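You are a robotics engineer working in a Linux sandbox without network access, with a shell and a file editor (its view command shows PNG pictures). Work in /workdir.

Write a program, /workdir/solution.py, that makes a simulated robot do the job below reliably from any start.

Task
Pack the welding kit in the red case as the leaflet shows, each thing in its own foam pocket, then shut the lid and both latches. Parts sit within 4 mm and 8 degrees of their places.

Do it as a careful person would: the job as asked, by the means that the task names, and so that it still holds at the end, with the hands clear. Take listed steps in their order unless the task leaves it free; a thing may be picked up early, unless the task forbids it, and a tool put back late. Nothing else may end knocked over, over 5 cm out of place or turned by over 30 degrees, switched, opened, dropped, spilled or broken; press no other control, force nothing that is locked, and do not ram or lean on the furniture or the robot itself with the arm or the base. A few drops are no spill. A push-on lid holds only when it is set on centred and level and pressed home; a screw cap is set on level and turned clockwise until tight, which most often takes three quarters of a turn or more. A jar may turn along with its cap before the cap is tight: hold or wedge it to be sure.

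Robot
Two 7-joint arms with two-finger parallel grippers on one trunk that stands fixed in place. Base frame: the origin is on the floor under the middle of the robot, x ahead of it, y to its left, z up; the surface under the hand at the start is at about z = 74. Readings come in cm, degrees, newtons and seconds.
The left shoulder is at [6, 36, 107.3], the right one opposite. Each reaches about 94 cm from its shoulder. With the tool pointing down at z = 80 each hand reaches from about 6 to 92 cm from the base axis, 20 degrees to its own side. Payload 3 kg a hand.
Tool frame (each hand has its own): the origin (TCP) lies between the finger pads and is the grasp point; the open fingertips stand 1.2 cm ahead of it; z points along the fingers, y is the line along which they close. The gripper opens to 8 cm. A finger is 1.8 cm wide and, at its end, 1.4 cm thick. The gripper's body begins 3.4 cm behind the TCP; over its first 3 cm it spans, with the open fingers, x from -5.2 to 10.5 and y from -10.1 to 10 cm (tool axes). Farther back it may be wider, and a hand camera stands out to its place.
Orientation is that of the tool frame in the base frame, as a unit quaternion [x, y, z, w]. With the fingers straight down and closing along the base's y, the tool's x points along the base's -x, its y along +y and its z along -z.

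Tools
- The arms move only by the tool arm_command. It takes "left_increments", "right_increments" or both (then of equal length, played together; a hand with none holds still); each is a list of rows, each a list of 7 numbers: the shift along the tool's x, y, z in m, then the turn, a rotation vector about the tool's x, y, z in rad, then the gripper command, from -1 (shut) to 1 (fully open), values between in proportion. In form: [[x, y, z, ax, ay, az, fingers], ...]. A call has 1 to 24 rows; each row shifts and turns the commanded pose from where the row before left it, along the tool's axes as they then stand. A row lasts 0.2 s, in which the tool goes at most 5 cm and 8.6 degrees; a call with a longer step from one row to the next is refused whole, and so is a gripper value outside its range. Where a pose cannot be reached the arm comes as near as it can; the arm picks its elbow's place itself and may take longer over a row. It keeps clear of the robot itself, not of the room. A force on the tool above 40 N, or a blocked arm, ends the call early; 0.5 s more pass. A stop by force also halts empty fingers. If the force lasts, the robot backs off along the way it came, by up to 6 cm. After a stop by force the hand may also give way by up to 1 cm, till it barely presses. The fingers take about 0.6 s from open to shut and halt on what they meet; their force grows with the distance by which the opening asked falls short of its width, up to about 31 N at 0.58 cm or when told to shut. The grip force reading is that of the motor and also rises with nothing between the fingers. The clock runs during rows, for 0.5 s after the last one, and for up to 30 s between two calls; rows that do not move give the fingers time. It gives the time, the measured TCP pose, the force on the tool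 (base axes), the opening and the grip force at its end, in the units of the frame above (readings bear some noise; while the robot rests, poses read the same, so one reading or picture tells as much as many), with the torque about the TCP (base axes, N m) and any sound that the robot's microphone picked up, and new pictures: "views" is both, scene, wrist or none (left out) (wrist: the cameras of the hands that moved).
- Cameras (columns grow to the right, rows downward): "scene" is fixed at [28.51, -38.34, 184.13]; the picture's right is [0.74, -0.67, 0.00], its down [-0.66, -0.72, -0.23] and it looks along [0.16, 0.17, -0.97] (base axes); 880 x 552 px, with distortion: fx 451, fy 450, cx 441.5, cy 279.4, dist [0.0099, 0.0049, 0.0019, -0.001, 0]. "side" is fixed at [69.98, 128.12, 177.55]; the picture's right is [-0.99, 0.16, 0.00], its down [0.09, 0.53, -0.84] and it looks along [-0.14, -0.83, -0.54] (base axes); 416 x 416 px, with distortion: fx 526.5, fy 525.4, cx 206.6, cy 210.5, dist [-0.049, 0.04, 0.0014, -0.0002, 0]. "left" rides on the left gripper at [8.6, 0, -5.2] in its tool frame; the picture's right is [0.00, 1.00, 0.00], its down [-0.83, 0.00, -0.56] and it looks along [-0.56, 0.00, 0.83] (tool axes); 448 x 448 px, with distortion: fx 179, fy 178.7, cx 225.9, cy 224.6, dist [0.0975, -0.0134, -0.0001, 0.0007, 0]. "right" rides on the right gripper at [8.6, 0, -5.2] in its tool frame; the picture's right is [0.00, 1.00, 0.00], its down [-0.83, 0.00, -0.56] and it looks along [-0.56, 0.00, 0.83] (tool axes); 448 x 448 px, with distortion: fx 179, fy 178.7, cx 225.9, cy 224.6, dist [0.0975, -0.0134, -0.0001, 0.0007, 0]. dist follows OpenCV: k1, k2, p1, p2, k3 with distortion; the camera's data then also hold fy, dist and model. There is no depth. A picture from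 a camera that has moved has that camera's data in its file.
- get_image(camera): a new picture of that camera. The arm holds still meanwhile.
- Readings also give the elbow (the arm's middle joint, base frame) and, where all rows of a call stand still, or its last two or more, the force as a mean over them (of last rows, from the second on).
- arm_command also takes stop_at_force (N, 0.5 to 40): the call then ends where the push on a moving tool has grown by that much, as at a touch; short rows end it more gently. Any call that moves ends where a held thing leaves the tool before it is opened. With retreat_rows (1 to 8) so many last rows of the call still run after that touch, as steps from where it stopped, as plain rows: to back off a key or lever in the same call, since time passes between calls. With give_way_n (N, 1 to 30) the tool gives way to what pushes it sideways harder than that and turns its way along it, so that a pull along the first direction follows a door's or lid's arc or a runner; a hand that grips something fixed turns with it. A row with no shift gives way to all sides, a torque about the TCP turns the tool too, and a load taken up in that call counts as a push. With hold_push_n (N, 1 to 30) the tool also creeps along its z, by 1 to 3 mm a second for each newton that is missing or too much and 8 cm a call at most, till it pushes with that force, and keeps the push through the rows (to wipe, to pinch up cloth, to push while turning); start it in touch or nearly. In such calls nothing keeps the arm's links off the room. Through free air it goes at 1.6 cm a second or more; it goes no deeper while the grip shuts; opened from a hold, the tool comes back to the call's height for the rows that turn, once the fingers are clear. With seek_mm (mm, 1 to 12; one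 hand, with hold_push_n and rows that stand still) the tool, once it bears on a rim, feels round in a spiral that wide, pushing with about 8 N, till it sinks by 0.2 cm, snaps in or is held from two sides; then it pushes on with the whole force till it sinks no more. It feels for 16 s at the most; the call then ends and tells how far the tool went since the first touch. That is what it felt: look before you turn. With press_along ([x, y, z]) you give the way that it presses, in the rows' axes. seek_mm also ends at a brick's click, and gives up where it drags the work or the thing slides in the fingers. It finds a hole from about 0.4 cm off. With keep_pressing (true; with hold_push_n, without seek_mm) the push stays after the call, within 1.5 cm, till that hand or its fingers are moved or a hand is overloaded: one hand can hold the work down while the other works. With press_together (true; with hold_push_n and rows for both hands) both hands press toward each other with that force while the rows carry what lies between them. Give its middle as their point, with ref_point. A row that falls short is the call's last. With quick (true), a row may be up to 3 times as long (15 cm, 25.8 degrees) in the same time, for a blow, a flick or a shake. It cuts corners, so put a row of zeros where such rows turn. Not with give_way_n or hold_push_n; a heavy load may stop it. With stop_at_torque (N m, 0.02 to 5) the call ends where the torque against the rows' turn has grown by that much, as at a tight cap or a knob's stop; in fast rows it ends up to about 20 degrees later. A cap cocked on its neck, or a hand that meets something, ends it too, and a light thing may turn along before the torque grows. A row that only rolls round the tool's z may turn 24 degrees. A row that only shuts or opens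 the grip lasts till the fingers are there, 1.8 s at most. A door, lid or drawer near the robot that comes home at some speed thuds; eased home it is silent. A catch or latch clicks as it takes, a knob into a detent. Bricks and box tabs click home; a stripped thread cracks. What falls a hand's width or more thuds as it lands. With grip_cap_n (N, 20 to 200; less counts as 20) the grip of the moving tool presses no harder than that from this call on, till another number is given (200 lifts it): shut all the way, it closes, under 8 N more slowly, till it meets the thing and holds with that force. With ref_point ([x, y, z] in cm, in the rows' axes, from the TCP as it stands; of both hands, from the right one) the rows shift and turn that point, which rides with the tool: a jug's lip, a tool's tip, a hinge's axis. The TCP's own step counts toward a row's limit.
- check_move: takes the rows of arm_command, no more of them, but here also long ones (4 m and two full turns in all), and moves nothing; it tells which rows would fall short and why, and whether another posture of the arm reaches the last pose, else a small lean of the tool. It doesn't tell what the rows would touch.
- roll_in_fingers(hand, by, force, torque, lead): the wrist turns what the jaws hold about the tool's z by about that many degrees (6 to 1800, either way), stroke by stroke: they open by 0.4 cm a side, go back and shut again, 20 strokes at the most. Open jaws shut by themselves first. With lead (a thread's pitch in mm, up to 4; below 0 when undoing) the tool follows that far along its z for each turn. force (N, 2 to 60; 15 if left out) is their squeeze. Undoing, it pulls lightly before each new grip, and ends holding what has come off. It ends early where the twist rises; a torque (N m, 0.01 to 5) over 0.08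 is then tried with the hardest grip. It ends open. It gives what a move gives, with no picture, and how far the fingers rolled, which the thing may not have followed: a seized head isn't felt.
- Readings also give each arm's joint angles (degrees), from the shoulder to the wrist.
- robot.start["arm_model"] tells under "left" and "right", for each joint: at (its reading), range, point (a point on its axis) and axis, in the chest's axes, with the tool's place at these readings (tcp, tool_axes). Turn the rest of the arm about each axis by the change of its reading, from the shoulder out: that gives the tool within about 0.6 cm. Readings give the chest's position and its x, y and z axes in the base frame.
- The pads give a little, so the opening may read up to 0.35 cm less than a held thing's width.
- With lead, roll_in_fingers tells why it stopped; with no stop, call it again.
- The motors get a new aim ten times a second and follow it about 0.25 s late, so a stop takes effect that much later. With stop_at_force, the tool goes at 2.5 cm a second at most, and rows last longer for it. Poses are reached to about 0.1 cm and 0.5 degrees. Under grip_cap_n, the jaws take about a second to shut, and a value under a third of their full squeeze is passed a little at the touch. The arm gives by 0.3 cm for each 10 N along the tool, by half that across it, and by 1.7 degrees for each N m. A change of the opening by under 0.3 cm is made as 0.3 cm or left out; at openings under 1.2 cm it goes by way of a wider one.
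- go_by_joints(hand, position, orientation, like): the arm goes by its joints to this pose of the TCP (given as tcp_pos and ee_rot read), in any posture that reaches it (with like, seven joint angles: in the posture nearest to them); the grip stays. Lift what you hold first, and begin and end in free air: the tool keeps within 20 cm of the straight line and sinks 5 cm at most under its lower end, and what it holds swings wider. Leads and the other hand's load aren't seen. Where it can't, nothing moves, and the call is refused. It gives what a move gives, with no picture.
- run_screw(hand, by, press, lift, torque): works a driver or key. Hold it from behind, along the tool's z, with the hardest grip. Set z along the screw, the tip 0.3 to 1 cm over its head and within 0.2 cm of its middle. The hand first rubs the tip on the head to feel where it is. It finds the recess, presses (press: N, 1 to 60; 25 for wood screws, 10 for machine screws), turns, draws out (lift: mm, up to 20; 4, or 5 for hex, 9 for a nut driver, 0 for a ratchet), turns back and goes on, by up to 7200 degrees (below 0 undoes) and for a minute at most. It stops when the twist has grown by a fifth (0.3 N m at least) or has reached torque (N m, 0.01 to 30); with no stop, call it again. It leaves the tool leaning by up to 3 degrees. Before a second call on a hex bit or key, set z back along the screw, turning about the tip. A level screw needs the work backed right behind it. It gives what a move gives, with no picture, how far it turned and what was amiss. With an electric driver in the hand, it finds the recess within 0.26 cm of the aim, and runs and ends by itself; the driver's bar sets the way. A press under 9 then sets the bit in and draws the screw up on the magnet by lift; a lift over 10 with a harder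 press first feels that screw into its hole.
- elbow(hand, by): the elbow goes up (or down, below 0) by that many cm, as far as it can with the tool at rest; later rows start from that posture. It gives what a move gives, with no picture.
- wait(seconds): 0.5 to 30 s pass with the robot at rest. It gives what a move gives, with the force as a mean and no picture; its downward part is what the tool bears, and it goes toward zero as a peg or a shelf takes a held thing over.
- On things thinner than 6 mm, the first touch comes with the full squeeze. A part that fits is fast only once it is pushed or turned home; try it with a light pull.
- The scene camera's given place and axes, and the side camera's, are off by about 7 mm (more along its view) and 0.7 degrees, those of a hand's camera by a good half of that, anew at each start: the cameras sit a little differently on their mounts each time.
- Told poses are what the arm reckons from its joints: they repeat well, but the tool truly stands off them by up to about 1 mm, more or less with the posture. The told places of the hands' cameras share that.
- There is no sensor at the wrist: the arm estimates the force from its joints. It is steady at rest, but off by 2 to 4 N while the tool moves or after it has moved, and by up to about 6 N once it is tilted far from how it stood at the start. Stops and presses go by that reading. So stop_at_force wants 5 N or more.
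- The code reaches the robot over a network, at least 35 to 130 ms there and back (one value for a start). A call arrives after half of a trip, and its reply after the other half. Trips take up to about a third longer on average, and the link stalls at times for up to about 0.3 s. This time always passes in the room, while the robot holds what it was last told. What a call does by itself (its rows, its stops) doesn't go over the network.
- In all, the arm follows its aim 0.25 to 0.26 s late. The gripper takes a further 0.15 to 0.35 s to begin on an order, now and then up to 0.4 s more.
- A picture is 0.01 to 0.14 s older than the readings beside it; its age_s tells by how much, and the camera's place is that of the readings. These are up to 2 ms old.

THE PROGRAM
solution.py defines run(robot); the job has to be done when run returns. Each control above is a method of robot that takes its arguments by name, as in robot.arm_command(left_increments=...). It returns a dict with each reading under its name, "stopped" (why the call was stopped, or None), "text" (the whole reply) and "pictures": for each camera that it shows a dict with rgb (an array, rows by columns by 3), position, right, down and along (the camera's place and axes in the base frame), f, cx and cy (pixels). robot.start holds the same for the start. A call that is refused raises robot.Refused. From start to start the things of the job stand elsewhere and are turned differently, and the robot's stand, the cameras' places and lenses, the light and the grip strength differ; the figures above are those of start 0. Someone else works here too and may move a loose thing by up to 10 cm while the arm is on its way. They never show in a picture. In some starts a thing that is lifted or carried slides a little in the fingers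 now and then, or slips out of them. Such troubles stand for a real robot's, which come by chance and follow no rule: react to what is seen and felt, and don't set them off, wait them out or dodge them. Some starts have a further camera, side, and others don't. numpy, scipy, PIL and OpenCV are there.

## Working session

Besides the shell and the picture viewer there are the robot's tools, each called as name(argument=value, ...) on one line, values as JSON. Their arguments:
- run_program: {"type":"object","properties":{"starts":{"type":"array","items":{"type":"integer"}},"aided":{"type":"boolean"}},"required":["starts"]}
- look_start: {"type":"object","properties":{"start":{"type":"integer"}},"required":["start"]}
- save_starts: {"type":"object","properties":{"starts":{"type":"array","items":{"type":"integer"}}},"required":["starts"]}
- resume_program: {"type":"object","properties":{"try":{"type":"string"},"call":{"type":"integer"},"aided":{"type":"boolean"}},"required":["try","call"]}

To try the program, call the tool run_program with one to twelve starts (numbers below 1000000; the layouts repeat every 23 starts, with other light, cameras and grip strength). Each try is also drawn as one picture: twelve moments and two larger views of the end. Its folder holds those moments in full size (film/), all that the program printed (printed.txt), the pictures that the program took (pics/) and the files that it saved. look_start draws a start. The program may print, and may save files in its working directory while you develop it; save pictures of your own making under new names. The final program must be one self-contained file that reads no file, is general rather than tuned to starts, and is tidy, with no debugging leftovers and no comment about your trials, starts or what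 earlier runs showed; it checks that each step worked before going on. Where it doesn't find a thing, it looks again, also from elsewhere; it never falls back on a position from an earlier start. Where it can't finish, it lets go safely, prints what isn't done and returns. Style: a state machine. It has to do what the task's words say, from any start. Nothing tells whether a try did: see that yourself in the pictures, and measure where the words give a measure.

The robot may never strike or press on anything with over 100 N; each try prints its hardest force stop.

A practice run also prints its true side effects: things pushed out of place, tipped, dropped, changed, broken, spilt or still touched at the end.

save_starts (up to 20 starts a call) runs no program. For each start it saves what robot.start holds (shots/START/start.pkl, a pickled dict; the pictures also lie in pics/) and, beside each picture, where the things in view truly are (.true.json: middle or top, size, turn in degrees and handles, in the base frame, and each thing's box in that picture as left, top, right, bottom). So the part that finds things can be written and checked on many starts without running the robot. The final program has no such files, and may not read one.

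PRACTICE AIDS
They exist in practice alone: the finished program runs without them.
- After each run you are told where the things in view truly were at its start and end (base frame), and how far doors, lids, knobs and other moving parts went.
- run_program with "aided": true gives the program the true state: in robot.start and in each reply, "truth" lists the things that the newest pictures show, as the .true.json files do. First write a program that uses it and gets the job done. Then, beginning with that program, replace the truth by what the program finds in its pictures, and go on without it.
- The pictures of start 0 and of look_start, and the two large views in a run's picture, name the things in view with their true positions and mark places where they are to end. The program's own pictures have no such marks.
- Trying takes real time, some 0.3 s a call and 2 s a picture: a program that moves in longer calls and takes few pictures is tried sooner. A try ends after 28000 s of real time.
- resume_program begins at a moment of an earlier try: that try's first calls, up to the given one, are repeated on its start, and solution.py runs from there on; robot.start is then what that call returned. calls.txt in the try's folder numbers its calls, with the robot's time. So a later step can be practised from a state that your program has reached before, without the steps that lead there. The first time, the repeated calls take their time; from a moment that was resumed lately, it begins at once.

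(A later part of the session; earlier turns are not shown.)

```bash
cd /workdir && cat src/f_plan.py | head -330
```

```text
# ---------------------------------------------------------------------------- planning

TILTS = (0, -8, 8, -15, 15, -22, 22, -28, 28, -34, 34, -40, 40, 46, 52, 58)
BODY_CORNERS, FINGER_CORNERS = cloud(PALM + CAMERA_BODY + WRIST, 20), cloud(fingers(0), 20)


@dataclass(eq=False)
class Grasp:
    """The tool's frame in a part's, before the fingers close and after. A plain one is fit for packing."""
    before: np.ndarray
    after: np.ndarray
    width: float
    span: float
    cost: float = 0.0
    lift: float = 0.5
    rise: float = 4.5
    flat: float = 0.0
    plain: bool = True

    def load(self, kind):
        return Load(kind, inverse(self.after), self.width)

    def way(self, pose):
        """The poses by which the tool leaves a part at a pose: up, then back along itself or flatter."""
        at = pose @ self.before
        lifted = shift(z=self.lift) @ at
        return [at, lifted, shift(*(-self.flat * unit(at[:2, 2]))) @ lifted @ shift(z=self.rise / at[2, 2])]


@lru_cache(None)
def tilted_tool(tilt, sink):
    """A tilted tool with its tips at height 0, centred on their lowest stretch; and how long that is."""
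    pad = np.array([(x, 0, z) for x in np.linspace(-0.9, 0.9, 19) for z in np.linspace(-1.2, FINGERTIP, 25)])
    tilted = tool((0, 0, 0)) @ spin(y=tilt)
    x, _, z = carry(tilted, pad).T
    sunk = x[z < z.min() + sink]
    return shift(-(sunk.min() + sunk.max()) / 2, 0, -z.min()) @ tilted, np.ptp(sunk)


@lru_cache(None)
def grasps(kind):
    """All the ways to take a part of this kind, the best first."""
    result = []
    for grip, tilt in itertools.product(kind.grips, TILTS):
        tilted, sunk = tilted_tool(tilt, min(1.3, kind.height - grip.at[2]))
        variants = ([(0, 0, 0)] + [(skew, 0, 0) for skew in grip.skews] + [(0, lean, 0) for lean in grip.leans]
                    + [(0, 0, offset) for offset in grip.offsets])
        for skew, lean, offset in variants:
            span = (grip.width + sunk * abs(np.sin(np.radians(skew)))) / np.cos(np.radians(skew))
            rise = max(0.0, (span / 2 + 2) * abs(np.sin(np.radians(lean))) + 0.2 - grip.at[2])
            cost = (0.08 * (abs(tilt) + abs(skew)) + 0.3 * abs(lean) + 6 * abs(offset) + 0.6 * np.hypot(*grip.at[:2])
                    + 3 * max(0.0, grip.at[2] + 1.2 - kind.height))
            for yaw in grip.yaws if span + 0.6 < FULL_OPENING else ():
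                before, after = (frame(np.add(grip.at, (0, 0, rise)), (0, 0, yaw + off))
                                 @ frame((offset, 0, 0), (lean, 0, 0)) @ tilted for off in (skew, 0))
                if not skew or distance(kind.solids, carry(before, cloud(fingers(span + 0.6), 0.5))).min() > 0.05:
                    grasp = Grasp(before, after, grip.width, span, cost + 3 * bool(yaw % 15), 1.6 if skew else 0.5,
                                  plain=abs(tilt) <= 28 and not (skew or lean or offset or yaw % 15))
                    result += [grasp] + [replace(grasp, cost=grasp.cost + 1, rise=2.3 - grasp.lift, flat=flat, plain=False)
                                         for flat in (0, 2.5) if tilt >= 15]
    return sorted(result, key=lambda grasp: grasp.cost)


@lru_cache(None)
def presses(kind):
    """All the ways to press on a part of this kind with the shut fingers."""
    result = []
    for top, yaw, tilt in itertools.product(kind.tops, range(0, 360, 15), (0, 15, 28, 40, 46, 52)):
        pose = frame(np.subtract(top, (0, 0, 0.2)), (0, 0, yaw)) @ tilted_tool(tilt, 0.05)[0]
        result.append(Grasp(pose, pose, 0, 0, 0.08 * tilt + 0.4 * np.hypot(*top[:2]), 0.8, 0.2, tilt / 25, False))
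    return result


def rests(load):
    """The ways to set a load down, the best first: a cost, how many regrasps follow, and its direction that is up."""
    kind = load.kind
    sways = [sway for sway in (0, -7, 7, -14, 14, -20, 20) if abs(sway) <= kind.sway]
    ups = np.vstack([kind.ups @ (spin(y=sway) @ load.pose)[:3, :3].T for sway in sways])
    lowest = np.minimum((BODY_CORNERS @ ups.T).min(0) - 0.3, (FINGER_CORNERS @ ups.T).min(0))
    clear = (lowest > (carry(load.pose, kind.shell) @ ups.T).min(0) + 0.1) & (ups[:, 2] < -0.47) & (np.abs(ups[:, 1]) < 0.3)
    ways = [(25 * regrasps + 0.4 * abs(sway), regrasps, up) for (sway, regrasps), up
            in zip(itertools.product(sways, (0, 1, 1, 2, 2, 2)), ups @ load.pose[:3, :3])]
    return sorted(itertools.compress(ways, clear), key=lambda way: way[0])


def tumbled_grasps(kind, pose, most=2):
    """The ways to take a part that lies in any way, after which at most so many regrasps stand it up."""
    result = []
    for core in moved(pose, kind.cores):
        shell = core.shell(0.3)
        for (normal, section), sink in itertools.product(core.sections(), (1.2, 0.8, 0.5, 0.3)):
            rise, tips = np.degrees(np.arcsin(np.clip(normal[2], -1, 1))), section[:, 2].max() - sink
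            middle = section[section[:, 2] > tips].mean(0)
            for lean in {0, int(np.clip(rise, -12, 12))} if abs(rise) < (20 if core.round else 46) else ():
                across = frame(middle, (0, 0, bearing(normal) - 90)) @ spin(x=lean)
                aligned = frame(middle, turn_between(normal, across[:3, 1])) @ shift(*-middle) @ pose
                if not kind.repeat:
                    by_ends = abs(normal @ pose[:3, 2]) > 0.5
                    aligned = aligned @ spin(z=bearing(aligned[2]) if by_ends else bearing(normal @ pose[:3, :3]) - 90)
                cost = (0.25 * abs(rise - lean) + 0.3 * abs(lean) + 5 * (1.2 - sink)
                        + 0.6 * np.linalg.norm(middle - carry(pose, kind.middle)))
                for tilt, offset in [*zip(TILTS, itertools.repeat(0)), *itertools.product((0, -15, 15, 28), (-0.55, 0.55))]:
                    at = across @ shift(offset, 0, tips - middle[2]) @ tilted_tool(tilt, sink)[0]
                    result.append(Grasp(inverse(pose) @ at, inverse(aligned) @ at, np.ptp(shell @ normal),
                                        np.ptp(shell @ across[:3, 1]), cost + 0.08 * abs(tilt) + 6 * abs(offset), 1.8, plain=False))
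    rooms = Arm.hand_room(np.array([grasp.before for grasp in result]), kind.solids, [grasp.span + 0.6 for grasp in result])
    ways = [(grasp, rests(grasp.load(kind))) for grasp in itertools.compress(result, rooms > 0.05)]
    return sorted((replace(grasp, cost=grasp.cost + rest[0][0]) for grasp, rest in ways if rest and rest[0][1] <= most),
                  key=lambda grasp: grasp.cost)


def grasps_of(part):
    return tumbled_grasps(part.kind, part.pose) if part.fallen else grasps(part.kind)


def plain_grasps(kind):
    return [grasp for grasp in grasps(kind) if grasp.plain]


def held(load):
    """The grasp in which a load is."""
    return Grasp(inverse(load.pose), inverse(load.pose), load.width, load.width)


@dataclass(frozen=True)
class LidHold:
    """An arm holds the lid by a latch's lip, with a tilt that changes from low to open.

    The flap folds as the lid is raised and unfolds as it is lowered, so that it twists less in the fingers.
    """
    arm: Arm
    latch: float
    tilts: tuple
    low: float
    FOLD, UPRIGHT = 35, 12

    def pose(self, case, angle, fold=0.0):
        at = carry(lid_frame(angle) @ flap_frame(self.latch, fold), (-3.7, 0, -0.7))
        return case @ tool(at) @ spin(y=np.interp(angle, (self.low + 30, LID_OPEN), self.tilts))

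    def swing(self, start, end, fold, step=2.5):
        """The lid's angles and the flap's folds on the way from start to end."""
        angles = np.linspace(start, end, int(abs(end - start) / step) + 2)
        return list(zip(angles, np.clip(fold + angles - start, 0, self.FOLD)))

    def unfolding(self, case):
        """The poses through which the shut fingertips stand the open lid's flap upright."""
        hinge = (lid_frame(LID_OPEN) @ flap_frame(self.latch, 0))[:3, 3]
        arc = [carry(spin(y=angle), (-4.4, 0, 0)) - (0, 0, 1) for angle in np.linspace(10, 83, 8)]
        return [case @ tool(hinge + corner) @ spin(y=self.tilts[1]) @ shift(0.9, 0, -FINGERTIP)
                for corner in [(-5.2, 0, 7), (-5.2, 0, 0), *arc, (-3, 0, 7)]]

    @property
    def firm(self):
        return abs(self.arm.width - 3.0) < 0.4


@dataclass
class Pick:
    """A planned pick. With a pull, the shut fingers only press on the part and draw it that far."""
    arm: Arm
    part: Part
    grasp: Grasp
    opening: float
    hold: LidHold = None
    direct: bool = False
    pull: np.ndarray = None


class Router:
    """Finds the postures through which an arm can swing, as it is now, without touching."""

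    LEVERS = np.array([1.1, 1.1, 0.9, 0.8, 0.35, 0.35, 0.18])
    WANTED, LEAST = 0.9, 0.45

    def __init__(self, arm, solids, hazard, chance):
        self.arm, self.solids, self.hazard, self.chance = arm, solids, hazard, chance

    def room(self, angles, enough=1.2):
        arm = self.arm
        return arm.room_in(np.array(angles), self.solids, max(arm.opening, arm.width), arm.load, enough)

    def lengths(self, a, b):
        return np.linalg.norm((a - b) * self.LEVERS, axis=-1)

    def route(self, goal):
        """The stops on the way to the goal, as poses and postures."""
        (end,), (reachable,) = self.arm.postures([goal])
        reachable = reachable and self.room([end])[0] > -0.1
        path = reachable and self.connect(self.arm.angles, end)
        for height in (11, 24) if self.arm.load else (24,):
            if reachable and not path:
                out, back = self.escape(self.arm.angles, height), self.escape(end, height)
                middle = self.connect(out[-1], back[-1])
                path = middle and self.shorten(out[:-1] + middle + back[-2::-1])
        if not path:
            raise NoWay(f"the {self.arm.side} arm has no clear way")
        legs = [np.abs(b - a).max() / 25 if self.arm.load else self.lengths(a, b) / 45 for a, b in zip(path, path[1:])]
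        stops = np.vstack([np.linspace(a, b, 2 + int(count))[1:] for a, b, count in zip(path, path[1:], legs)])
        return list(zip([*self.arm.chain(stops)[2][:-1], goal], stops))

    def clear(self, a, b, rooms, wanted):
        """Whether a leg keeps the wanted room, or near its ends about the rooms that they have."""
        gone = np.linspace(0, self.lengths(a, b), 3 + int(self.lengths(a, b) / 1.2))
        needed = [np.maximum(room - 0.15, np.minimum(0.1, room - 0.15 + 0.1 * way))
                  for room, way in zip(rooms, (gone, gone[::-1]))]
        return (self.room(np.linspace(a, b, len(gone))) >= np.minimum(wanted, np.min(needed, 0))).all()

    def vias(self, ends):
        """Poses above and behind the ends of a way and, for a load, on the level round about."""
        vias = [pose @ shift(z=-back) for pose in ends for back in (7, 15)]
        vias += [shift(*(-back * unit(pose[:2, 2])), up) @ pose for pose in ends for back, up in ((4, 0), (8, 2), (14, 7))]
        for pose, facing, up, back in itertools.product(ends, ends, (4, 10, 20), (0, 14)):
            vias.append(shift(*(pose[:3, 3] - facing[:3, 3] + (-back, 0, up))) @ facing)
        if self.arm.load:
            start, end = (ends @ self.arm.load.pose)[:, :3, 3]
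            spots = plane_points(shift(*end[:2]), *[np.arange(-64, 65, 8)] * 2, max(start[2], end[2])).reshape(-1, 3)
            detours = cdist(spots, [start, end]).sum(1) - np.linalg.norm(end - start)
            for spot in spots[(detours < 22) & (self.hazard(spots) < 2)]:
                vias += [shift(*(spot - start)) @ ends[0], shift(*(spot - end)) @ ends[1]]
        return vias

    def costs(self, nodes):
        """The cost of each leg: its length and, for a load, the harm that a fall on it would do."""
        costs = self.lengths(nodes[:, None], nodes) + 4
        if self.arm.load:
            a, b = np.triu_indices(len(nodes), 1)
            ways = np.linspace(nodes[a], nodes[b], 6).reshape(-1, 7)
            places = (self.arm.chain(ways)[2] @ self.arm.load.pose)[:, :3, 3].reshape(6, -1, 3)
            harm = self.hazard((places[1:] + places[:-1]) / 2) * np.linalg.norm(np.diff(places, axis=0), axis=-1)
            costs[a, b] = costs[b, a] = costs[a, b] + harm.sum(0)
        return costs

    def connect(self, start, end):
        """The cheapest clear path from one posture to another; legs are checked as they are needed."""
        angles, reachable = self.arm.postures(self.vias(self.arm.chain(np.array([start, end]))[2]))
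        nodes = np.vstack([start, end, angles[reachable & (self.room(angles) > 0.5)]])
        rooms, costs, checked = self.room(nodes), self.costs(nodes), set()
        for _ in range(150 + len(nodes)):
            before, path = dijkstra(costs, indices=1, return_predecessors=True)[1], [0]
            if before[0] < 0:
                break
            while path[-1] != 1:
                path.append(before[path[-1]])
            for a, b in set(zip(path, path[1:])) - checked:
                if not self.clear(nodes[a], nodes[b], rooms[[a, b]], self.WANTED):
                    costs[a, b] = costs[b, a] = 0
                    break
                checked.add((a, b))
            else:
                return list(nodes[path])
        return None

    def random_steps(self, angles):
        """For each posture a short step of the joints that shifts and turns the tool about a few axes."""
        shape = (len(angles), 6)
        twists = self.chance.uniform(-1, 1, shape) * (self.chance.random(shape) < 0.55) * (3.5, 3.5, 3.5, 6, 6, 10)
        return (twists[:, None] @ np.linalg.pinv(self.arm.slopes(angles)[1], 0.02))[:, 0]

    def escape(self, start, height):
        """Short steps from a posture out into the open: through roomy ones, upward, and away from those tried."""
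        arm = self.arm
        nodes, parents, rooms, tried = start[None], [0], self.room([start]), np.zeros((0, 7))
        heights, crowding = arm.chain(nodes)[2][:, 2, 3], np.zeros(1)

        def nearness(a, b):
            return np.exp(-(self.lengths(a[:, None], b) / 3) ** 2).sum(1)

        for _ in range(300):
            order = np.argsort(0.12 * crowding - np.minimum(rooms, 1.4) - 0.2 * heights)
            if heights[order[0]] > max(heights[0] + height / 3, BENCH_HEIGHT + height) and rooms[order[0]] > 1.3:
                break
            sources = np.resize(order[:3], 45)
            steps = self.random_steps(nodes[sources])
            ends, halfway = nodes[sources] + steps, nodes[sources] + steps / 2
            found = self.room(np.vstack([ends, halfway]), 1.4).reshape(2, -1).min(0)
            good = (found > np.minimum(self.LEAST, rooms[sources] - 0.01)) & arm.in_range(ends, 3)
            crowding += nearness(nodes, nodes[order[:3]])
            tried = np.vstack([tried, nodes[order[:3]]])
            if good.any():
                nodes, parents = np.vstack([nodes, ends[good]]), parents + list(sources[good])
                rooms, heights = np.r_[rooms, found[good]], np.r_[heights, arm.chain(ends[good])[2][:, 2, 3]]
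                crowding = np.r_[crowding, nearness(ends[good], tried)]
        path = [order[0]]
        while path[-1]:
            path.append(parents[path[-1]])
        return list(nodes[path[::-1]])

    def shorten(self, path):
        """Leaves out the stops that can be cut off with hardly less room."""
        rooms, kept = self.room(path), [0]
        while kept[-1] < len(path) - 1:
            a = kept[-1]
            kept.append(next((b for b in range(len(path) - 1, a + 1, -1) if self.clear(
                path[a], path[b], rooms[[a, b]], min(self.WANTED, rooms[a + 1:b].min() - 0.05))), a + 1))
        return [path[k] for k in kept]


class Planner:
    """Finds routes, viewpoints, grasps and resting places that the arms can take without touching."""

    PLACE_HOVER = 4.3
    RELEASE = 0.4

    def __init__(self, scene, arms):
        self.scene, self.arms = scene, arms
        self.chance = np.random.default_rng(0)
        self.whim = 0.0

    def other(self, arm):
        return self.arms[arm is self.arms[0]]

    def jitter(self, count):
        """Random costs, so that a step that has failed is planned differently."""
        return self.whim * self.chance.random(count)

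    def obstacles(self, arm, hold=None, without=None, lid=LID_OPEN):
        """What is in an arm's way while the other one holds the lid, or is parked with the lid at that angle."""
        other = self.other(arm)
        pose = hold.pose(self.scene.case, hold.low) if hold else other.parking
        return self.scene.fixtures(hold.low if hold else lid) + self.scene.things(without) + other.solids(pose)

    def obstacles_now(self, arm):
        return self.scene.fixtures() + self.scene.things() + self.other(arm).solids()

    def route(self, arm, goal):
        """A way that also stays above any small thing that has not been seen yet."""
        bench, *solids = self.obstacles_now(arm)
```

```bash
cd /workdir && cat src/f_plan.py | tail -n +331; cat dev/debug.py
```

```text
        lowest = arm.hand_room(np.array([arm.aim, goal]), [bench], arm.opening, arm.load, 5).min()
        solids.append(bench.moved(shift(z=np.clip(lowest - 1.2, 0, 3.5))))
        return Router(arm, solids, self.scene.hazard, self.chance).route(goal)

    def retreat(self, arm):
        """The roomiest pose a little way up or back from where an arm has stopped."""
        back = -unit(arm.pose[:3, 2] * (1, 1, 0))
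        poses = [shift(*(back * far + (0, 0, up))) @ arm.pose for far, up in ((0, 3), (2, 2), (3, 0), (0, 1), (0, 0))]
        return poses[arm.room(poses, self.obstacles_now(arm), arm.width, arm.load).argmax()]

    def viewpoint(self, arms, target, far, hold=None, facing=None, oblique=0.0):
        """An arm and a pose from which its camera sees a point from about so far and so oblique."""
        poses, costs = [], []
        for yaw, tilt, up, scale in itertools.product(range(0, 360, 30), (0, 20, -20), (0, 17, 34), (1, 1.35, 1.8)):
            pose = tool((0, 0, 0), yaw) @ spin(y=tilt)
            way = (pose @ spin(y=up - CAMERA_SLANT))[:3, 2]
            poses.append(shift(*(target - way * far * scale - pose[:3, :3] @ CAMERA_AT)) @ pose)
            costs.append(abs(CAMERA_SLANT - up - tilt - oblique) + 0.6 * abs(tilt) + 0.2 * up + 60 * (scale - 1))
        best = (np.inf, None, None)
        for arm in arms:
            solids = self.obstacles(arm, hold, lid=self.scene.lid)
            totals = (np.array(costs) + 10 * self.jitter(len(costs)) + 0.3 * np.linalg.norm(target - arm.shoulder)
                      + [0.15 * apart(pose, arm.aim if facing is None else facing)[1] for pose in poses])
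            for batch in np.array_split(np.argsort(totals), 9):
                rooms = arm.room([poses[k] for k in batch], solids, FULL_OPENING)
                good = [k for k, room in zip(batch, rooms) if room > 1.2 and poses[k][2, 3] > BENCH_HEIGHT + 6
                        and not hidden(solids, carry(poses[k], CAMERA_AT), target[None] + (0, 0, 1), 0, 0.75).any()]
                if good:
                    best = min(best, (totals[good[0]], arm, poses[good[0]]), key=lambda option: option[0])
                    break
        if best[1] is None:
            raise NoWay("no camera gets a view of that place")
        return best[1:]

    def insertions(self, arm, options, pocket, margin=0.1, without=None):
        """For each grasp: the cost of packing with it, and the part's frame in the pocket's as it is let go."""
        kind = pocket.kind
        solids = self.obstacles(arm, None, without)
        turns = [spin(z=yaw) for yaw in np.arange(0, 360, kind.repeat or 15)]
        seats = np.array([[self.scene.case @ pocket.pose @ turn @ grasp.after for turn in turns] for grasp in options])
        seats, same = np.unique(np.round(seats.reshape(-1, 4, 4), 6) + 0.0, axis=0, return_inverse=True)
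        openings = np.zeros(len(seats))
        openings[same.ravel()] = np.repeat([grasp.width + self.RELEASE for grasp in options], len(turns))
        costs, heights = np.full(len(seats), np.inf), np.zeros(len(seats))
        untried = arm.room(shift(z=kind.depth + self.PLACE_HOVER) @ seats, solids, openings) > margin + 0.4
        for height in np.arange(0, kind.depth - margin - 0.1, 0.1):
            if untried.any():
                rooms = arm.room(shift(z=height) @ seats[untried], solids, openings[untried], enough=0.3)
                costs[untried] = np.where(rooms > margin / 2, 4 * height + 5 * (0.3 - rooms), np.inf)
                heights[untried] = height
                untried &= np.isinf(costs)
        costs += self.jitter(len(seats)) + [0.004 * apart(seat, tool(seat[:3, 3]))[1] for seat in seats]
        return [(costs[row].min(), shift(z=heights[row][costs[row].argmin()]) @ turns[costs[row].argmin()])
                for row in same.reshape(len(options), -1)]

    def pickups(self, arm, kind, options, pose, solids):
        """For each grasp: the cost of taking a part at a pose with it, and how wide to open for that."""
        ways = np.array([grasp.way(pose) for grasp in options])
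        ways = np.concatenate([ways, (ways[:, 1:2] + ways[:, 2:]) / 2], 1)
        spans, margins = np.array([(grasp.span, 0.1 if grasp.plain else 0.03) for grasp in options]).T
        costs, openings = np.full(len(ways), np.inf), np.zeros(len(ways))
        free = np.clip(kind.skin.clearance(solids, pose[None], 1)[0] - 0.05, -0.3, 0.2)
        needed = (-np.inf if has_fallen(pose) else free, free, free, free)
        for play in (1.2, 0.6):
            chosen = np.flatnonzero(np.isinf(costs) & (spans + play <= FULL_OPENING))
            least = np.full(len(ways), 0.4)
            for stage, extra in enumerate((0, 0, 0.5, 0)):
                rooms = arm.room(ways[chosen, stage], solids, spans[chosen] + play, enough=0.4 + extra)
                carried = ways[chosen, stage] @ np.reshape([inverse(options[k].after) for k in chosen], (-1, 4, 4))
                least[chosen] = np.minimum(least[chosen], rooms - extra)
                chosen = chosen[(rooms > margins[chosen]) & (kind.skin.clearance(solids, carried, 0.3) > needed[stage])]
            costs[chosen] = [options[k].cost + 8 * (0.4 - least[k]) + 2 * (1.2 - play) for k in chosen]
            openings[chosen] = spans[chosen] + play
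        for k in np.flatnonzero(np.isfinite(costs)):
            at = ways[k, 0]
            costs[k] += 0.004 * apart(at, tool(at[:3, 3]))[1] + 0.04 * np.linalg.norm(at[:3, 3] - arm.shoulder)
        return costs + self.jitter(len(ways)), openings

    def picks(self, part, options, holds, pose=None):
        """The ways to take a part with these grasps while the lid is held so, each with its cost."""
        result = []
        for hold in filter(None, holds) if self.scene.behind_lid(part) else holds:
            for arm in [self.other(hold.arm)] if hold else self.arms:
                solids, enough = self.obstacles(arm, hold, part), len(result) + 30
                for batch in (options[first:first + 800] for first in range(0, len(options), 800)):
                    if len(result) < enough:
                        costs, openings = self.pickups(arm, part.kind, batch, part.pose if pose is None else pose, solids)
                        result += [(costs[k], Pick(arm, part, batch[k], openings[k], hold))
                                   for k in np.flatnonzero(np.isfinite(costs))]
        return sorted(result, key=lambda way: way[0])

    def direct_pick(self, part, pocket):
        """The best pick after which the part can go straight into its pocket."""
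        ways, totals = self.picks(part, plain_grasps(part.kind), [None]), []
        for arm in self.arms:
            own = [(cost, pick) for cost, pick in ways if pick.arm is arm]
            if own:
                packings = self.insertions(arm, [pick.grasp for _, pick in own], pocket)
                totals += [(cost + more, pick) for (cost, pick), (more, _) in zip(own, packings) if np.isfinite(more)]
        return replace(min(totals, key=lambda way: way[0])[1], direct=True) if totals else None

    def holds(self, hold):
        """The lid as it is now, left open, and held by any other arm."""
        others = [other for other in self.lid_holds() if not hold or other.arm is not hold.arm]
        return [hold] + [None] * bool(hold) + others

    def staged_pick(self, part, holds):
        """The best pick after which the part can be set down where it is easy to take."""
        ways = self.picks(part, grasps_of(part), holds)
        ways.sort(key=lambda way: way[0] + 3 * (way[1].hold is not holds[0]))
        for _, pick in ways[:3] + ways[3::len(ways) // 4 + 1]:
            if self.resting_place(pick.arm, pick.grasp.load(part.kind), part.pose, pick.hold, part) is not None:
                return pick
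        return None

    def pull(self, part, holds):
        """The shortest way to draw a part along the bench to where it can be picked."""
        kind = part.kind
        starts = self.picks(part, presses(kind), holds) if kind.tops else []
        options = list({pick.grasp: None for _, pick in starts})
        around = self.scene.fixtures(LID_OPEN)[1:] + self.scene.things(part)
        for length in (4, 7, 10) if starts else ():
            ways = []
            for yaw in kind.pulls:
                step = (part.pose @ spin(z=yaw))[:3, 0] * length
                poses = np.array([shift(*step * share) @ part.pose for share in np.linspace(0, 1, length + 1)])
                rooms = kind.skin.clearance(around, poses, 0.5)
                if rooms.min() > rooms[0] - 0.1 and self.scene.on_bench(poses[-1]):
                    ends = {(pick.arm, pick.hold, pick.grasp): cost for cost, pick in self.picks(part, options, holds, poses[-1])}
                    drags = [(cost + ends[pick.arm, pick.hold, pick.grasp], pick) for cost, pick in starts
                             if (pick.arm, pick.hold, pick.grasp) in ends]
                    after = drags and self.picks(part, grasps(kind), holds, poses[-1])
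                    if len(after) > 3:
                        cost, pick = min(drags, key=lambda way: way[0])
                        ways.append((cost + 2 * after[3][0], replace(pick, opening=0, pull=step)))
            if ways:
                return min(ways, key=lambda way: way[0])[1]
        return None

    def pick(self, part, pocket, hold=None):
        """The best way to get a part: straight into its pocket, else by a resting place, else by a pull."""
        if part.fallen:
            return self.staged_pick(part, self.holds(hold))
        return (self.direct_pick(part, pocket) or self.staged_pick(part, self.holds(hold))
                or self.pull(part, self.holds(hold)))

    def fetch(self, hold):
        """While the lid is held low: a pick of any part that cannot be taken with the lid open."""
        parts = [part for part in self.scene.loose if part.kind.grips and not part.staged
                 and carry(inverse(self.scene.case), part.pose[:3, 3])[0] > HINGE[0]]
        parts.sort(key=lambda part: (not part.views, KIT.index(part.kind)))
        return next(filter(None, (self.staged_pick(part, [hold]) for part in parts
                                  if not self.picks(part, grasps_of(part), [None]))), None)

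    def clear_up(self, part, hold):
        """A pick that takes a near neighbour of a part away."""
        gaps = {other: distance(other.solids, carry(part.pose, part.kind.shell)).min()
                for other in self.scene.loose if other is not part and other.kind.grips}
        near = sorted((other for other in gaps if gaps[other] < 5), key=gaps.get)
        return next(filter(None, (self.staged_pick(other, self.holds(hold)) for other in near)), None)

    def spots(self, arm, load, up, near, hold=None, without=None):
        """Frames on the bench in which the load can be let go with its direction up turned up, the best first."""
        scene, kind = self.scene, load.kind
        spots = plane_points(scene.bench, np.arange(-18, 25, 2.0), np.arange(-42, 48, 2.0), -FOAM_HEIGHT).reshape(-1, 3)
        things = scene.fixtures(LID_OPEN)[1:] + scene.things(without)
        spots = spots[distance(things, spots + (0, 0, 1.5)) > 3]
        turns = np.array([spin(z=yaw) @ kind.laid(np.eye(4), up) for yaw in range(0, 360, 15 if kind.repeat else 45)])
        poses = (np.array([shift(x, y) for x, y, _ in spots]).reshape(-1, 1, 4, 4) @ turns).reshape(-1, 4, 4)
        bounds = moved(scene.bench, [box(-40, -20.6, -60, 150, -5, 5), box(10, 48, -27, 27, -5, 5), box(-40, 48, 46, 90, -5, 5)])
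        rooms = Skin(cloud(kind.solids, 1.5), 3).clearance(things + bounds, poses, 4 if up[2] > 0.99 else 7)
        costs = (0.04 * np.linalg.norm((poses - near)[:, :3, 3], axis=1) - rooms + self.jitter(len(poses))
                 + 0.2 * np.maximum(carry(inverse(scene.bench), poses[:, :3, 3])[:, 0] - 13, 0))
        poses = poses[[k for k in np.argsort(costs) if rooms[k] > 1.0]]
        solids = self.obstacles(arm, hold, without)
        for first in range(0, len(poses), 200):
            batch = poses[first:first + 200]
            batch = batch[arm.room(batch @ inverse(load.pose), solids, load.width + 1.2) > 0.1]
            yield from (pose for pose in batch[::len(batch) // 5 + 1]
                        if np.isfinite(self.pickups(arm, kind, [held(load)], pose, solids)[0][0]))

    def resting_place(self, arm, load, near, hold=None, without=None):
        """A frame in which the load can be let go, to be packed from there or else turned further upright."""
        kind, later = load.kind, self.scene.fixtures(LID_OPEN) + self.scene.things(without)
        for _, regrasps, up in rests(load)[:1]:
            if regrasps:
                next_grasps = dict.fromkeys(self.arms, tumbled_grasps(
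                    kind, kind.settled(kind.laid(np.eye(4), up)), regrasps - 1)[:100])
            else:
                pocket, options = next(pocket for pocket in self.scene.empty_pockets() if pocket.kind is kind), plain_grasps(kind)
                next_grasps = {hand: [grasp for grasp, (cost, _) in zip(options, self.insertions(hand, options, pocket, 0.12, without))
                                      if np.isfinite(cost)] for hand in self.arms}
            for pose in self.spots(arm, load, up, near, hold, without):
                if any(np.isfinite(self.pickups(hand, kind, choice, kind.settled(pose), later)[0]).sum() > 1
                       for hand, choice in next_grasps.items() if choice):
                    return pose
        return None

    def any_place(self, arm):
        """A frame in which an arm can let go of its load, whatever is to follow."""
        for _, _, up in rests(arm.load):
            for pose in self.spots(arm, arm.load, up, arm.pose):
                return pose
        raise NoWay(f"there is no place to set the {arm.load.kind.name} down")

    def lid_holds(self, lows=(12, 20, 30)):
        """For each arm that can, its best way of taking the lid down to one of these angles."""
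        scene, holds = self.scene, []
        for arm in self.arms:
            choices = itertools.product(lows, LATCHES, (0, -15, 15, 30), (-10, -25, -40, -55))
            others = scene.things() + self.other(arm).solids(self.other(arm).parking)
            for low, latch, *tilts in sorted(choices, key=lambda c: (
                    2 * c[0] - 1.5 * c[1] * np.sign(arm.shoulder[1]) + 0.4 * abs(c[2]) + 0.2 * abs(c[3]))):
                hold = LidHold(arm, latch, tuple(tilts), low)
                stages = hold.swing(LID_OPEN, low, 0, 25) + hold.swing(low, LID_OPEN, 0, 25)[1:]
                poses = [hold.pose(scene.case, *stage) for stage in stages]
                around = [poses[end] @ shift(z=-4) for end in (0, -1)] + (hold.unfolding(scene.case) if low else [])
                if arm.postures(poses + around)[1].all() and all(
                        arm.room(pose, scene.fixtures(angle, []) + others, 5)[0] > 0.3
                        for pose, (angle, _) in zip(poses, stages)):
                    holds.append(hold)
                    break
        return holds

    def shutting_hold(self):
        holds = self.lid_holds((0,))
        if not holds:
            raise NoWay("no arm can take the lid all the way down")
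        return holds[int(self.whim) % len(holds)]

    def touch(self, pocket):
        """An arm, a pose and an opening with which the fingertips rest on top of a packed part."""
        kind, seat = pocket.kind, level(self.scene.case, FOAM_TOP) @ self.scene.packed[pocket]
        grip = kind.grips[0]
        top, opening = kind.tops[0] if kind.tops else (0, 0, kind.height), max(0.0, grip.width - 2)
        poses = np.array([seat @ frame(top, (0, 0, yaw)) @ tilted_tool(tilt, 0.05)[0]
                          for tilt in TILTS[:9] for yaw in grip.yaws])
        ways = []
        for arm in self.arms:
            solids = self.obstacles(arm, None, pocket)
            good = np.all([arm.room(shift(z=up) @ poses, solids, opening) > 0.05 for up in (0, 4)], axis=0)
            ways += [(slant(pose) + 0.1 * apart(pose, arm.aim)[0], arm, pose) for pose in poses[good]]
        if not ways:
            raise NoWay(f"the packed {kind.name} cannot be touched")
        return *min(ways, key=lambda way: way[0])[1:], opening

    def latch_push(self, latch):
        """An arm and the poses through which its shut fingertips fold a latch down, leaning as they must."""
        corners = np.array([(x, y, FINGERTIP) for x in (-0.9, 0.9) for y in (-1.4, 1.4)])
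        angles, leans = np.array([-50, *range(-10, 91, 10)]), np.array([-15, -9, -4, 3, 10, 18, 26, 34])

        def pose(angle, hand, radius):
            tips = carry(hand, corners)
            lead = tips @ (1, 0, -1)
            point = np.add((-12.9, latch, 3.1), carry(spin(y=-angle), (-radius, 0, 0.15)))
            return self.scene.case @ shift(*(point - tips[lead > lead.max() - 0.1].mean(0))) @ hand

        for radius, aside in itertools.product((2.8, 2.4), (0, 14, 21, 27, 33, 39)):
            ways = []
            for arm, yaw, side in itertools.product(self.arms, (0, 180, -15, 15, 165, 195), {aside, -aside}):
                hand = tool((0, 0, 0), yaw, (side, 0, 0))
                poses = np.array([[pose(angle, spin(y=lean) @ hand, radius) for lean in leans] for angle in angles])
                solids = self.scene.fixtures(0, []) + self.other(arm).solids(self.other(arm).parking)
                good = (arm.room(poses, solids, 0).reshape(poses.shape[:2]) > 0.05) & (leans < 87 - angles[:, None])
                chosen = good.argmax(1)
                arc = list(poses[np.arange(len(angles)), chosen])
                if good.any(1).all() and np.ptp(arm.postures(arc)[0][:, 6]) < 120:
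                    ways.append((leans[chosen].max() + abs((yaw + 90) % 180 - 90) + 0.01 * yaw + 9 * self.jitter(1)[0], arm, arc))
            if ways:
                return min(ways, key=lambda way: way[0])[1:]
        raise NoWay("no arm reaches the latch")


# ---- development only: notes and logs
import pickle, time, os
np.set_printoptions(suppress=True, precision=2, linewidth=170)
LOG = dict(log=[], notes=[])
import builtins
_dbg = open('debug.txt', 'w')
def print(*a, show=False):
    builtins.print(*a, file=_dbg, flush=True)
    if show: builtins.print(*a)
_look = Arm.look
def _logged_look(self):
    v = _look(self); r = self.reply
    pic = {k: x for k, x in r['pictures'][self.side].items()}
    LOG['log'].append(dict(side=self.side, pic=pic, tool=self.pose, width=self.width, truth=r.get('truth'), time=r['time'], load=self.load and (self.load.kind.name, self.load.pose.copy())))
    return v
Arm.look = _logged_look
def _delta(a, b):
    return f"d{(a[:3,3]-b[:3,3])} r{Rotation.from_matrix(a[:3,:3]@b[:3,:3].T).as_rotvec(degrees=True).round(1)}"
def snapshot(job, **more):
    s = job.scene; h = job.hold
    LOG.setdefault('snaps', []).append(dict(case=s.case.copy(), bench=s.bench.copy(), lid=s.lid, folds=dict(s.folds), n=len(LOG['log']), call=CALLS[0],
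        loose=[(p.kind.name, p.pose.copy(), p.staged) for p in s.loose], packed={POCKETS.index(k): v.copy() for k, v in s.packed.items()},
        hold=h and (h.arm.side, h.latch, h.tilts, h.low), arms=[(a.pose.copy(), a.angles.copy(), a.width) for a in job.arms], **more))
def note(job, what, *a):
    t = max(arm.reply['time'] for arm in job.arms); n = len(LOG['log']) - 1
    if isinstance(what, State):
        extra = ''
        if what in (State.INSPECT, State.PICK, State.PULL):
            p = job.plan; g = p.part.pose @ p.grasp.before
            extra = f"{p.part.kind.name} {carry(inverse(job.scene.bench),p.part.pose[:3,3])[:2].round(1)} {p.arm.side} yaw{np.degrees(np.arctan2(-g[0,1]-g[1,0],g[1,1]-g[0,0])):.0f} slant{slant(g):.0f} skew{apart(p.grasp.before,p.grasp.after)[1]:.0f} open{p.opening:.1f} lid{job.scene.lid} {'direct' if p.direct else ''} {'' if p.pull is None else p.pull}"
        if what is State.CHOOSE and job.scene and len(job.scene.loose) != getattr(job, '_n', 0) - 1:
            extra = ' '.join(f"{p.kind.name.replace(' ','')[:9]}{tuple(carry(inverse(job.scene.bench),p.pose[:3,3])[:2].round().astype(int).tolist())+((round(heading(p.pose)),) if p.kind.repeat else ())}".replace(' ','') for p in job.scene.loose)
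        if what is State.CHOOSE: job._n = len(job.scene.loose)
        if what in (State.CHOOSE, State.SEARCH, State.RECOVER, State.TRACE) and job.scene: snapshot(job, state=what.name, lost=job.lost and (job.lost.kind.name, job.lost.pose))
        print(f"[{t:.0f}s cpu{time.process_time():.0f} call{CALLS[0]}] {what.name} {extra}")
    elif a and isinstance(a[0], Fit):
        f = a[0]; ref = a[1]
        if what == 'load': text = _delta(inverse(a[3]) @ f.pose, inverse(a[3]) @ ref)
        else: text = _delta(f.pose, ref)
        print(f"   #{n} {what} {f.agreement:.2f} n{f.count} {text}" + (f" z{f.pose[2,3]:.2f} t{np.degrees(np.arccos(np.clip(f.pose[2,2],-1,1))):.0f}" if what != 'load' else ''))
        LOG['notes'].append((n, what, f.pose, a[2].name if len(a) > 2 else None, job.scene and job.scene.case.copy()))
    elif a and isinstance(a[0], Arm):
        print(f"   {what} {_delta(a[0].pose, a[1])} F{a[0].force} w{a[0].width} q{a[0].angles.round()} {a[2:]}")
    else:
        print('  ', what, *a)
CALLS = [0]
class Counting:
    def __init__(s, r): s.r = r
    def __getattr__(s, k):
        f = getattr(s.r, k)
        if k in ('start', 'Refused'): return f
        def call(**kw):
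            CALLS[0] += 1; out = f(**kw)
            heard = [l for l in out['text'].split('\n') if 'heard' in l]
            if heard or out.get('stopped'): print(f"      call{CALLS[0]} {k}", heard, out.get('stopped'))
            return out
        return call
def script(job): job.run()
def run(robot):
    job = Job(Counting(robot))
    try: script(job)
    finally:
        LOG.update(case=job.scene and job.scene.bench, mounts={a.side: a.mount for a in job.arms}, cameras={a.side: a.camera for a in job.arms})
        print('mounts', [(a.mount[:3,3], turn_of(a.mount)) for a in job.arms])
        pickle.dump(LOG, open('log.pkl', 'wb'))
```

```bash
cd /workdir && cat src/c_vision.py
```

```text
# ---------------------------------------------------------------------------- pictures

def camera_frame(picture):
    axes = np.array([picture["right"], picture["down"], picture["along"]], float).T
    return frame(picture["position"], Rotation.from_matrix(axes).as_rotvec(degrees=True))


def step_of(change, contrast):
    """How much of a change of colour is of the expected kind."""
    return (change * contrast[..., :3]).sum(-1) + np.abs(change.mean(-1)) * contrast[..., 3]


class View:
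    """A hand camera's picture, balanced so that the grey of the bench is about 1."""

    def __init__(self, picture, arm):
        self.arm, self.tool = arm, arm.pose
        self.cover = moved(arm.pose, PALM + fingers(arm.width))
        self.focal = np.array([picture["f"], picture.get("fy", picture["f"])], float)
        self.centre = np.array([picture["cx"], picture["cy"]], float)
        self.lens = picture.get("dist", [0] * 5)
        image = np.asarray(picture["rgb"], np.float32)
        pixels = image[:image.shape[0] * 3 // 5:4, ::4].reshape(-1, 3)
        plain = pixels[(np.ptp(pixels, axis=1) < 0.3 * pixels.max(1)) & (pixels.max(1) > 50)]
        self.image = cv2.GaussianBlur(image / np.median(plain if len(plain) > 50 else pixels + 1, 0), (0, 0), 0.6)

    @property
    def pose(self):
        return self.tool @ self.arm.camera @ self.arm.mount

    @property
    def eye(self):
        return self.pose[:3, 3]

    def project(self, points, pose=None):
        pose = self.pose if pose is None else pose
        local = (points - pose[:3, 3]) @ pose[:3, :3]
        x, y = np.moveaxis(np.clip(local[..., :2] / np.maximum(local[..., 2:], 1e-3), -1.6, 1.6), -1, 0)
        k1, k2, p1, p2, k3 = self.lens
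        r = x * x + y * y
        gain = 1 + r * (k1 + r * (k2 + r * k3))
        bent = [x * gain + 2 * p1 * x * y + p2 * (r + 2 * x * x), y * gain + 2 * p2 * x * y + p1 * (r + 2 * y * y)]
        return np.stack(bent, -1) * self.focal + self.centre

    def sample(self, pixels):
        pixels = pixels.astype(np.float32)
        return cv2.remap(self.image, pixels[..., 0], pixels[..., 1], cv2.INTER_CUBIC, None, cv2.BORDER_REPLICATE)

    def sees(self, points, solids=(), grow=0.15):
        pixels = self.project(points)
        inside = ((pixels > 5) & (pixels < np.array(self.image.shape[1::-1]) - 6)).all(-1)
        inside &= (points - self.eye) @ self.pose[:3, 2] > 2
        inside[inside] = ~(hidden(self.cover, self.eye, points[inside], 0.3)
                           | hidden(solids, self.eye, points[inside], grow))
        return inside

    def light(self, points, solids):
        """How light it is where these points show; not a number if they are hidden."""
        points = points[self.sees(points, solids)]
        return np.median(self.sample(self.project(points[None]))) if len(points) else np.nan

    def across(self, points, along, out):
        """The way out across each edge in the picture."""
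        pixels = self.project(points)
        across = unit(self.project(points + 0.01 * along) - pixels)[:, ::-1] * (1, -1)
        return across * np.sign(((self.project(points + 0.01 * out) - pixels) * across).sum(1, keepdims=True) + 1e-12)

    def edges(self, points, along, out, contrast, reach):
        """Looks across each model edge, up to reach pixels, for the strongest step of its contrast.

        Gives where that lies, the way across the edge and how clear the step is, from 0 to 1.
        """
        pixels, across = self.project(points), self.across(points, along, out)
        tangent = across[:, ::-1] * (1, -1)
        offsets = np.arange(-round(reach * 4) - 4, round(reach * 4) + 5) / 4
        lines = pixels[:, None] + offsets[:, None] * across[:, None]
        colours = sum(self.sample(lines + side * tangent[:, None]) for side in (-1, 0, 1)) / 3
        steps = step_of(colours[:, 6:] - colours[:, :-6], contrast[:, None])
        best, rows = steps[:, 1:-1].argmax(1) + 1, np.arange(len(points))
        before, peak, after = (steps[rows, best + k] for k in (-1, 0, 1))
        clear = np.clip(peak / (colours.mean((1, 2)) + 0.15) / 0.04 - 0.4, 0, 1) * (peak >= np.maximum(before, after))
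        offset = offsets[best + 3] + (clear > 0) * (after - before) / (8 * np.abs(2 * peak - before - after) + 1e-9)
        return pixels + offset[:, None] * across, across, clear


def adjust(misses, weights, start, doubt, scale):
    """The values near zero, within their doubt, that make the misses (pixels) small; outliers count little."""
    values = start.copy()
    for _ in range(3):
        miss = misses(values)
        slopes = np.stack([(misses(values + step) - miss) / 1e-3 for step in np.eye(len(values)) * 1e-3], 1)
        weighted = slopes.T * weights / (1 + (miss / scale) ** 2) ** 2
        values -= np.linalg.solve(weighted @ slopes + np.diag(doubt ** -2), weighted @ miss + values / doubt ** 2)
    return values


@dataclass
class Fit:
    """A fitted frame, the share of the edges in view that agree with it, and how many were in view."""
    pose: np.ndarray
    agreement: float = 0.0
    count: int = 0

    def merit(self, bar=0.3):
        return (self.agreement - bar) * self.count


def fit(views, model, pose, doubt, reaches, solids=(), axes=np.eye(4), arm=None):
    """Fits a thing's frame to the edges of its model, and the mount of an arm's camera if one is given.

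    The doubt tells how far the thing may be shifted along the axes, and turned about them.
    """
    pivot = axes.copy()
    pivot[:3, 3] = pose[:3, 3]
    rest = inverse(pivot) @ pose
    doubt = np.r_[doubt, [0.3] * 3 + [0.5] * 3 if arm else []]
    values = np.r_[np.zeros(6), np.r_[arm.mount[:3, 3], turn_of(arm.mount)] if arm else []]

    def placed(v):
        return pivot @ frame(v[:3], v[3:6]) @ rest

    def misses(v):
        now, mount = placed(v), frame(v[6:9], v[9:]) if arm else None
        return np.concatenate([
            ((view.project(carry(now, points), view.tool @ arm.camera @ mount if arm else None) - found) * across).sum(1)
            for view, points, found, across, _ in matches])

    for reach in reaches:
        pose, matches = placed(values), []
        for view in views:
            edges = model(carry(inverse(pose), view.eye))
            points, along, out, contrast = (column[view.sees(carry(pose, edges[0]), solids)] for column in edges)
            if len(points):
                matches.append((view, points, *view.edges(
                    carry(pose, points), along @ pose[:3, :3].T, out @ pose[:3, :3].T, contrast, reach)))
        if not matches:
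            return Fit(pose)
        clear = np.concatenate([match[-1] for match in matches])
        values = adjust(misses, 2 * clear, values, doubt, max(0.6, reach / 2))
        if arm:
            arm.mount = frame(values[6:9], values[9:])
    play = 0.025 if len({view.arm for view in views}) == 1 else 0.06
    slack = np.concatenate([0.3 + play * view.focal[0] / np.linalg.norm(carry(pose, points) - view.eye, axis=1)
                            for view, points, *_ in matches])
    return Fit(placed(values), np.mean(clear * np.clip(2 - np.abs(misses(values)) / slack, 0, 1)), len(clear))


def slide(views, model, pose, reach, solids=()):
    """The frame shifted on the level, by up to reach, to where its model's edges show best; and how well."""
    shifts = plane_points(np.eye(4), *[np.linspace(-reach, reach, 15)] * 2, 0).reshape(-1, 1, 3)
    scores = [np.zeros((len(shifts), 10))]
    for view in views:
        edges = carry_edges(pose, model(carry(inverse(pose), view.eye)))
        points, along, out, contrast = (column[view.sees(edges[0], solids)][::2] for column in edges)
        if len(points):
            pixels, across = view.project(points + shifts), view.across(points, along, out)
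            inner, outer = view.sample(pixels - 1.3 * across), view.sample(pixels + 1.3 * across)
            scores.append(np.clip(step_of(outer - inner, contrast) / ((outer + inner).mean(-1) + 0.3) / 0.08, -0.5, 1))
    scores = np.hstack(scores).mean(1)
    return shift(*shifts[scores.argmax(), 0]) @ pose, scores.max()


def plane_points(pose, xs, ys, z):
    return carry(pose, np.stack([*np.meshgrid(xs, ys), np.full((len(ys), len(xs)), z)], -1))


def redness(colours):
    red, green, blue = np.moveaxis(colours, -1, 0)
    return np.clip(((red - np.maximum(green, blue)) / (red + 0.1) - 0.25) * 5, 0, 1) * (green < 1.4 * blue + 0.05)


def spot_case(view):
    """The case's frame, roughly, from its red rim."""
    cell = 0.3
    xs, ys = np.arange(0, 100, cell), np.arange(-80, 50, cell)
    points = plane_points(np.eye(4), xs, ys, BENCH_HEIGHT + FOAM_HEIGHT + RIM)
    red = (redness(view.sample(view.project(points))) * view.sees(points)).astype(np.float32)
    span = np.arange(-90, 91) * cell
    best = (-np.inf, None)
    for yaw in np.arange(-45, 46, 1.5):
        local = np.abs(plane_points(spin(z=-yaw), span, span, 0))
        inset = np.minimum(11.5 - local[..., 0], 19 - local[..., 1])
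        rim, within = np.abs(inset) < 0.3, (inset > 1.2) & (inset < 3)
        match = cv2.filter2D(red, -1, (rim / rim.sum() - within / within.sum()).astype(np.float32),
                             borderType=cv2.BORDER_CONSTANT)
        row, column = np.unravel_index(match.argmax(), match.shape)
        if match.max() > best[0]:
            best = match.max(), frame((xs[column], ys[row], BENCH_HEIGHT + FOAM_HEIGHT), (0, 0, yaw))
    return best[1]


class TopView:
    """The views merged into one picture from above, sharp at a height over the bench."""

    CELL = 0.2

    def __init__(self, views, bench, height, solids):
        xs, ys = np.arange(-21.2, 46, self.CELL), np.arange(-45, 58, self.CELL)
        points = plane_points(bench, xs, ys, height - FOAM_HEIGHT)
        total, weights = np.zeros(points.shape), np.full(points.shape[:2], 1e-12)
        for view in views:
            far = np.linalg.norm(view.eye - points, axis=-1)
            steep = (view.eye[2] - points[..., 2]) / far
            seen = (steep > 0.45) & (far < 42)
            seen[seen] = view.sees(points[seen], solids)
            weight = seen * steep ** 10 / far ** 2
            total += weight[..., None] * view.sample(view.project(points))
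            weights += weight
        self.points, self.seen, self.yaw = points, weights > 1e-9, heading(bench)
        closest = ndimage.distance_transform_edt(~self.seen, return_distances=False, return_indices=True)
        shades = np.log(np.maximum(total / weights[..., None], 0) + 0.1)[tuple(closest)].astype(np.float32)
        self.light = shades.mean(-1)
        self.tint = (shades - self.light[..., None]) @ np.exp(np.radians([0, 120, 240]) * 1j)

    def showing(self, colour):
        """How strongly each cell shows a colour."""
        if colour in HUES:
            hue, spread_of_hue = HUES[colour]
            off = np.angle(self.tint * np.exp(-1j * np.radians(hue)), deg=True)
            return np.minimum(np.abs(self.tint), 0.7) * np.exp(-(off / spread_of_hue) ** 2)
        return self.light * (-1 if colour in ("dark", "hole") else 1) - 0.5 * np.abs(self.tint)

    def match(self, kind, yaw):
        """How well the kind's colours match at each cell, with its frame over that cell and turned by yaw."""
        cells = int((kind.radius + 3) / self.CELL)
        points = plane_points(np.eye(4), *[np.arange(-cells, cells + 1) * self.CELL] * 2, 0)
        tops = np.array([solid.moved(spin(z=yaw)).met(np.array([0, 0, 1e3]), points) for solid in kind.solids])
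        colours = np.where(np.isfinite(tops.min(0)), np.array([s.colour for s in kind.solids])[tops.argmin(0)], "")
        scores = []
        for colour in kind.colours:
            inside = (colours == colour) | (colours == "hole") & (colour == "dark")
            if inside.any():
                around = ndimage.binary_dilation(inside, iterations=2 if kind.radius < 1.5 else 4) & ~inside
                scores.append(cv2.filter2D(self.showing(colour).astype(np.float32), -1,
                                           (inside / inside.sum() - around / around.sum()).astype(np.float32)))
        return np.prod(np.maximum(scores, 0), axis=0) ** (1 / len(scores))

    def guesses(self, kind, free, count):
        """Frames in which a part of that kind may stand, at up to count places among the free cells."""
        yaws = np.arange(0, kind.repeat or 1, 10)
        scores = np.array([self.match(kind, yaw) for yaw in yaws])
        best = scores.max(0) * (self.seen & free)
        rows, columns = np.nonzero((best == ndimage.maximum_filter(best, 13)) & (best > 0.02))
        for k in np.argsort(-best[rows, columns])[:count]:
            by_yaw = scores[:, rows[k], columns[k]]
            peaks = (by_yaw >= np.maximum(np.roll(by_yaw, 1), np.roll(by_yaw, -1))) & (by_yaw > 0.85 * by_yaw.max())
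            for yaw in yaws[peaks][np.argsort(-by_yaw[peaks])[:4]]:
                yield frame((*self.points[rows[k], columns[k], :2], BENCH_HEIGHT), (0, 0, self.yaw + yaw))


class EdgeGrid:
    """For a grid of points round a place: how clearly each view shows an edge there, by its way and contrast."""

    WAYS = circle(16)[:, :2].astype(np.float32)

    def __init__(self, views, kind, place, reach):
        self.views, self.kind = views, kind
        self.cell = np.clip(kind.size / 9, 0.22, 0.5)
        self.margin = int(kind.size / self.cell) + 2
        lines = [np.arange(-self.margin, size / self.cell + self.margin) * self.cell for size in (2 * reach, 2 * reach, 8.5)]
        grid = np.stack(np.meshgrid(*lines, indexing="ij"), -1) + (*(place[:2] - reach), BENCH_HEIGHT)
        self.points = grid[(slice(self.margin, -self.margin),) * 3]
        self.place, self.steps = self.points.mean((0, 1, 2)), {}
        for view in views:
            seen = view.sees(grid)
            columns, rows = np.moveaxis(np.rint(view.project(grid) * seen[..., None]).astype(int), -1, 0)
            for contrast in {CONTRASTS[solid.colour] for solid in (*kind.solids, *kind.faint) if solid.colour}:
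                self.steps[view, contrast] = [image[rows, columns] * seen for image in self.step_images(view, contrast)]

    def step_images(self, view, contrast):
        """For each way across an edge, how clearly a step of that contrast shows near each pixel."""
        slopes = np.stack([cv2.Sobel(view.image, -1, *order) / 4 for order in ((1, 0), (0, 1))], 2)
        slopes = slopes @ np.add(contrast[:3], contrast[3] / 3) / (view.image.mean(-1, keepdims=True) + 0.15)
        along = np.moveaxis(unit(slopes) @ self.WAYS.T, -1, 0)
        clear = np.clip(np.linalg.norm(slopes, axis=-1) / 0.1 - 0.4, 0, 1)
        clear = clear * np.clip(((np.abs(along) if contrast[3] else along) - 0.82) / 0.1, 0, 1)
        width = 2 * round(0.5 * self.cell * view.focal[0] / np.linalg.norm(view.eye - self.place)) + 1
        near = np.array([cv2.GaussianBlur(cv2.dilate(image, np.ones((width, width))), (0, 0), width / 3) for image in clear])
        return (100 * (near - near.mean(0))).astype(np.int8)

    def match(self, turn):
        """How well the part's edges show with its middle at each point and the part turned so."""
        total, count = np.zeros(self.points.shape[:3], np.int16), 10
        pose = shift(*self.place) @ turn @ shift(*-self.kind.middle)
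        for view in self.views:
            edges = carry_edges(pose, self.kind.edges(carry(inverse(pose), view.eye), True))
            points, along, out, contrasts = (column[::len(column) // 30 + 1] for column in edges)
            ways = (view.across(points, along, out) @ self.WAYS.T).argmax(1)
            corners = np.rint((points - self.place) / self.cell).astype(int) + self.margin
            for (x, y, z), (xe, ye, ze), way, contrast in zip(corners, corners + total.shape, ways, contrasts):
                total += self.steps[view, tuple(contrast)][way][x:xe, y:ye, z:ze]
            count += len(points)
        return total / np.float32(count)

    def guesses(self, solids):
        """Frames in which the part may lie on the solids, the likeliest first."""
        kind, gaps, found = self.kind, distance(solids, self.points), []
        free = (gaps > 0.7 * kind.half.min() - 0.3) & (gaps < kind.size + 1.5)
        step = np.clip(90 / kind.size, 6, 22.5) if kind.repeat else 15
        for up, yaw in itertools.product(sphere(step, kind.topple), np.arange(0, kind.repeat or 1, step)):
            turn = frame(turn=turn_between((0, 0, 1), up)) @ spin(z=yaw)
            scores = self.match(turn) * free
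            for _ in range(3):
                best = np.unravel_index(scores.argmax(), scores.shape)
                found.append((scores[best], shift(*self.points[best]) @ turn @ shift(*-kind.middle)))
                scores[tuple(slice(max(0, k - 6), k + 7) for k in best)] = 0
        return [pose for _, pose in sorted(found, key=lambda guess: -guess[0])]
```

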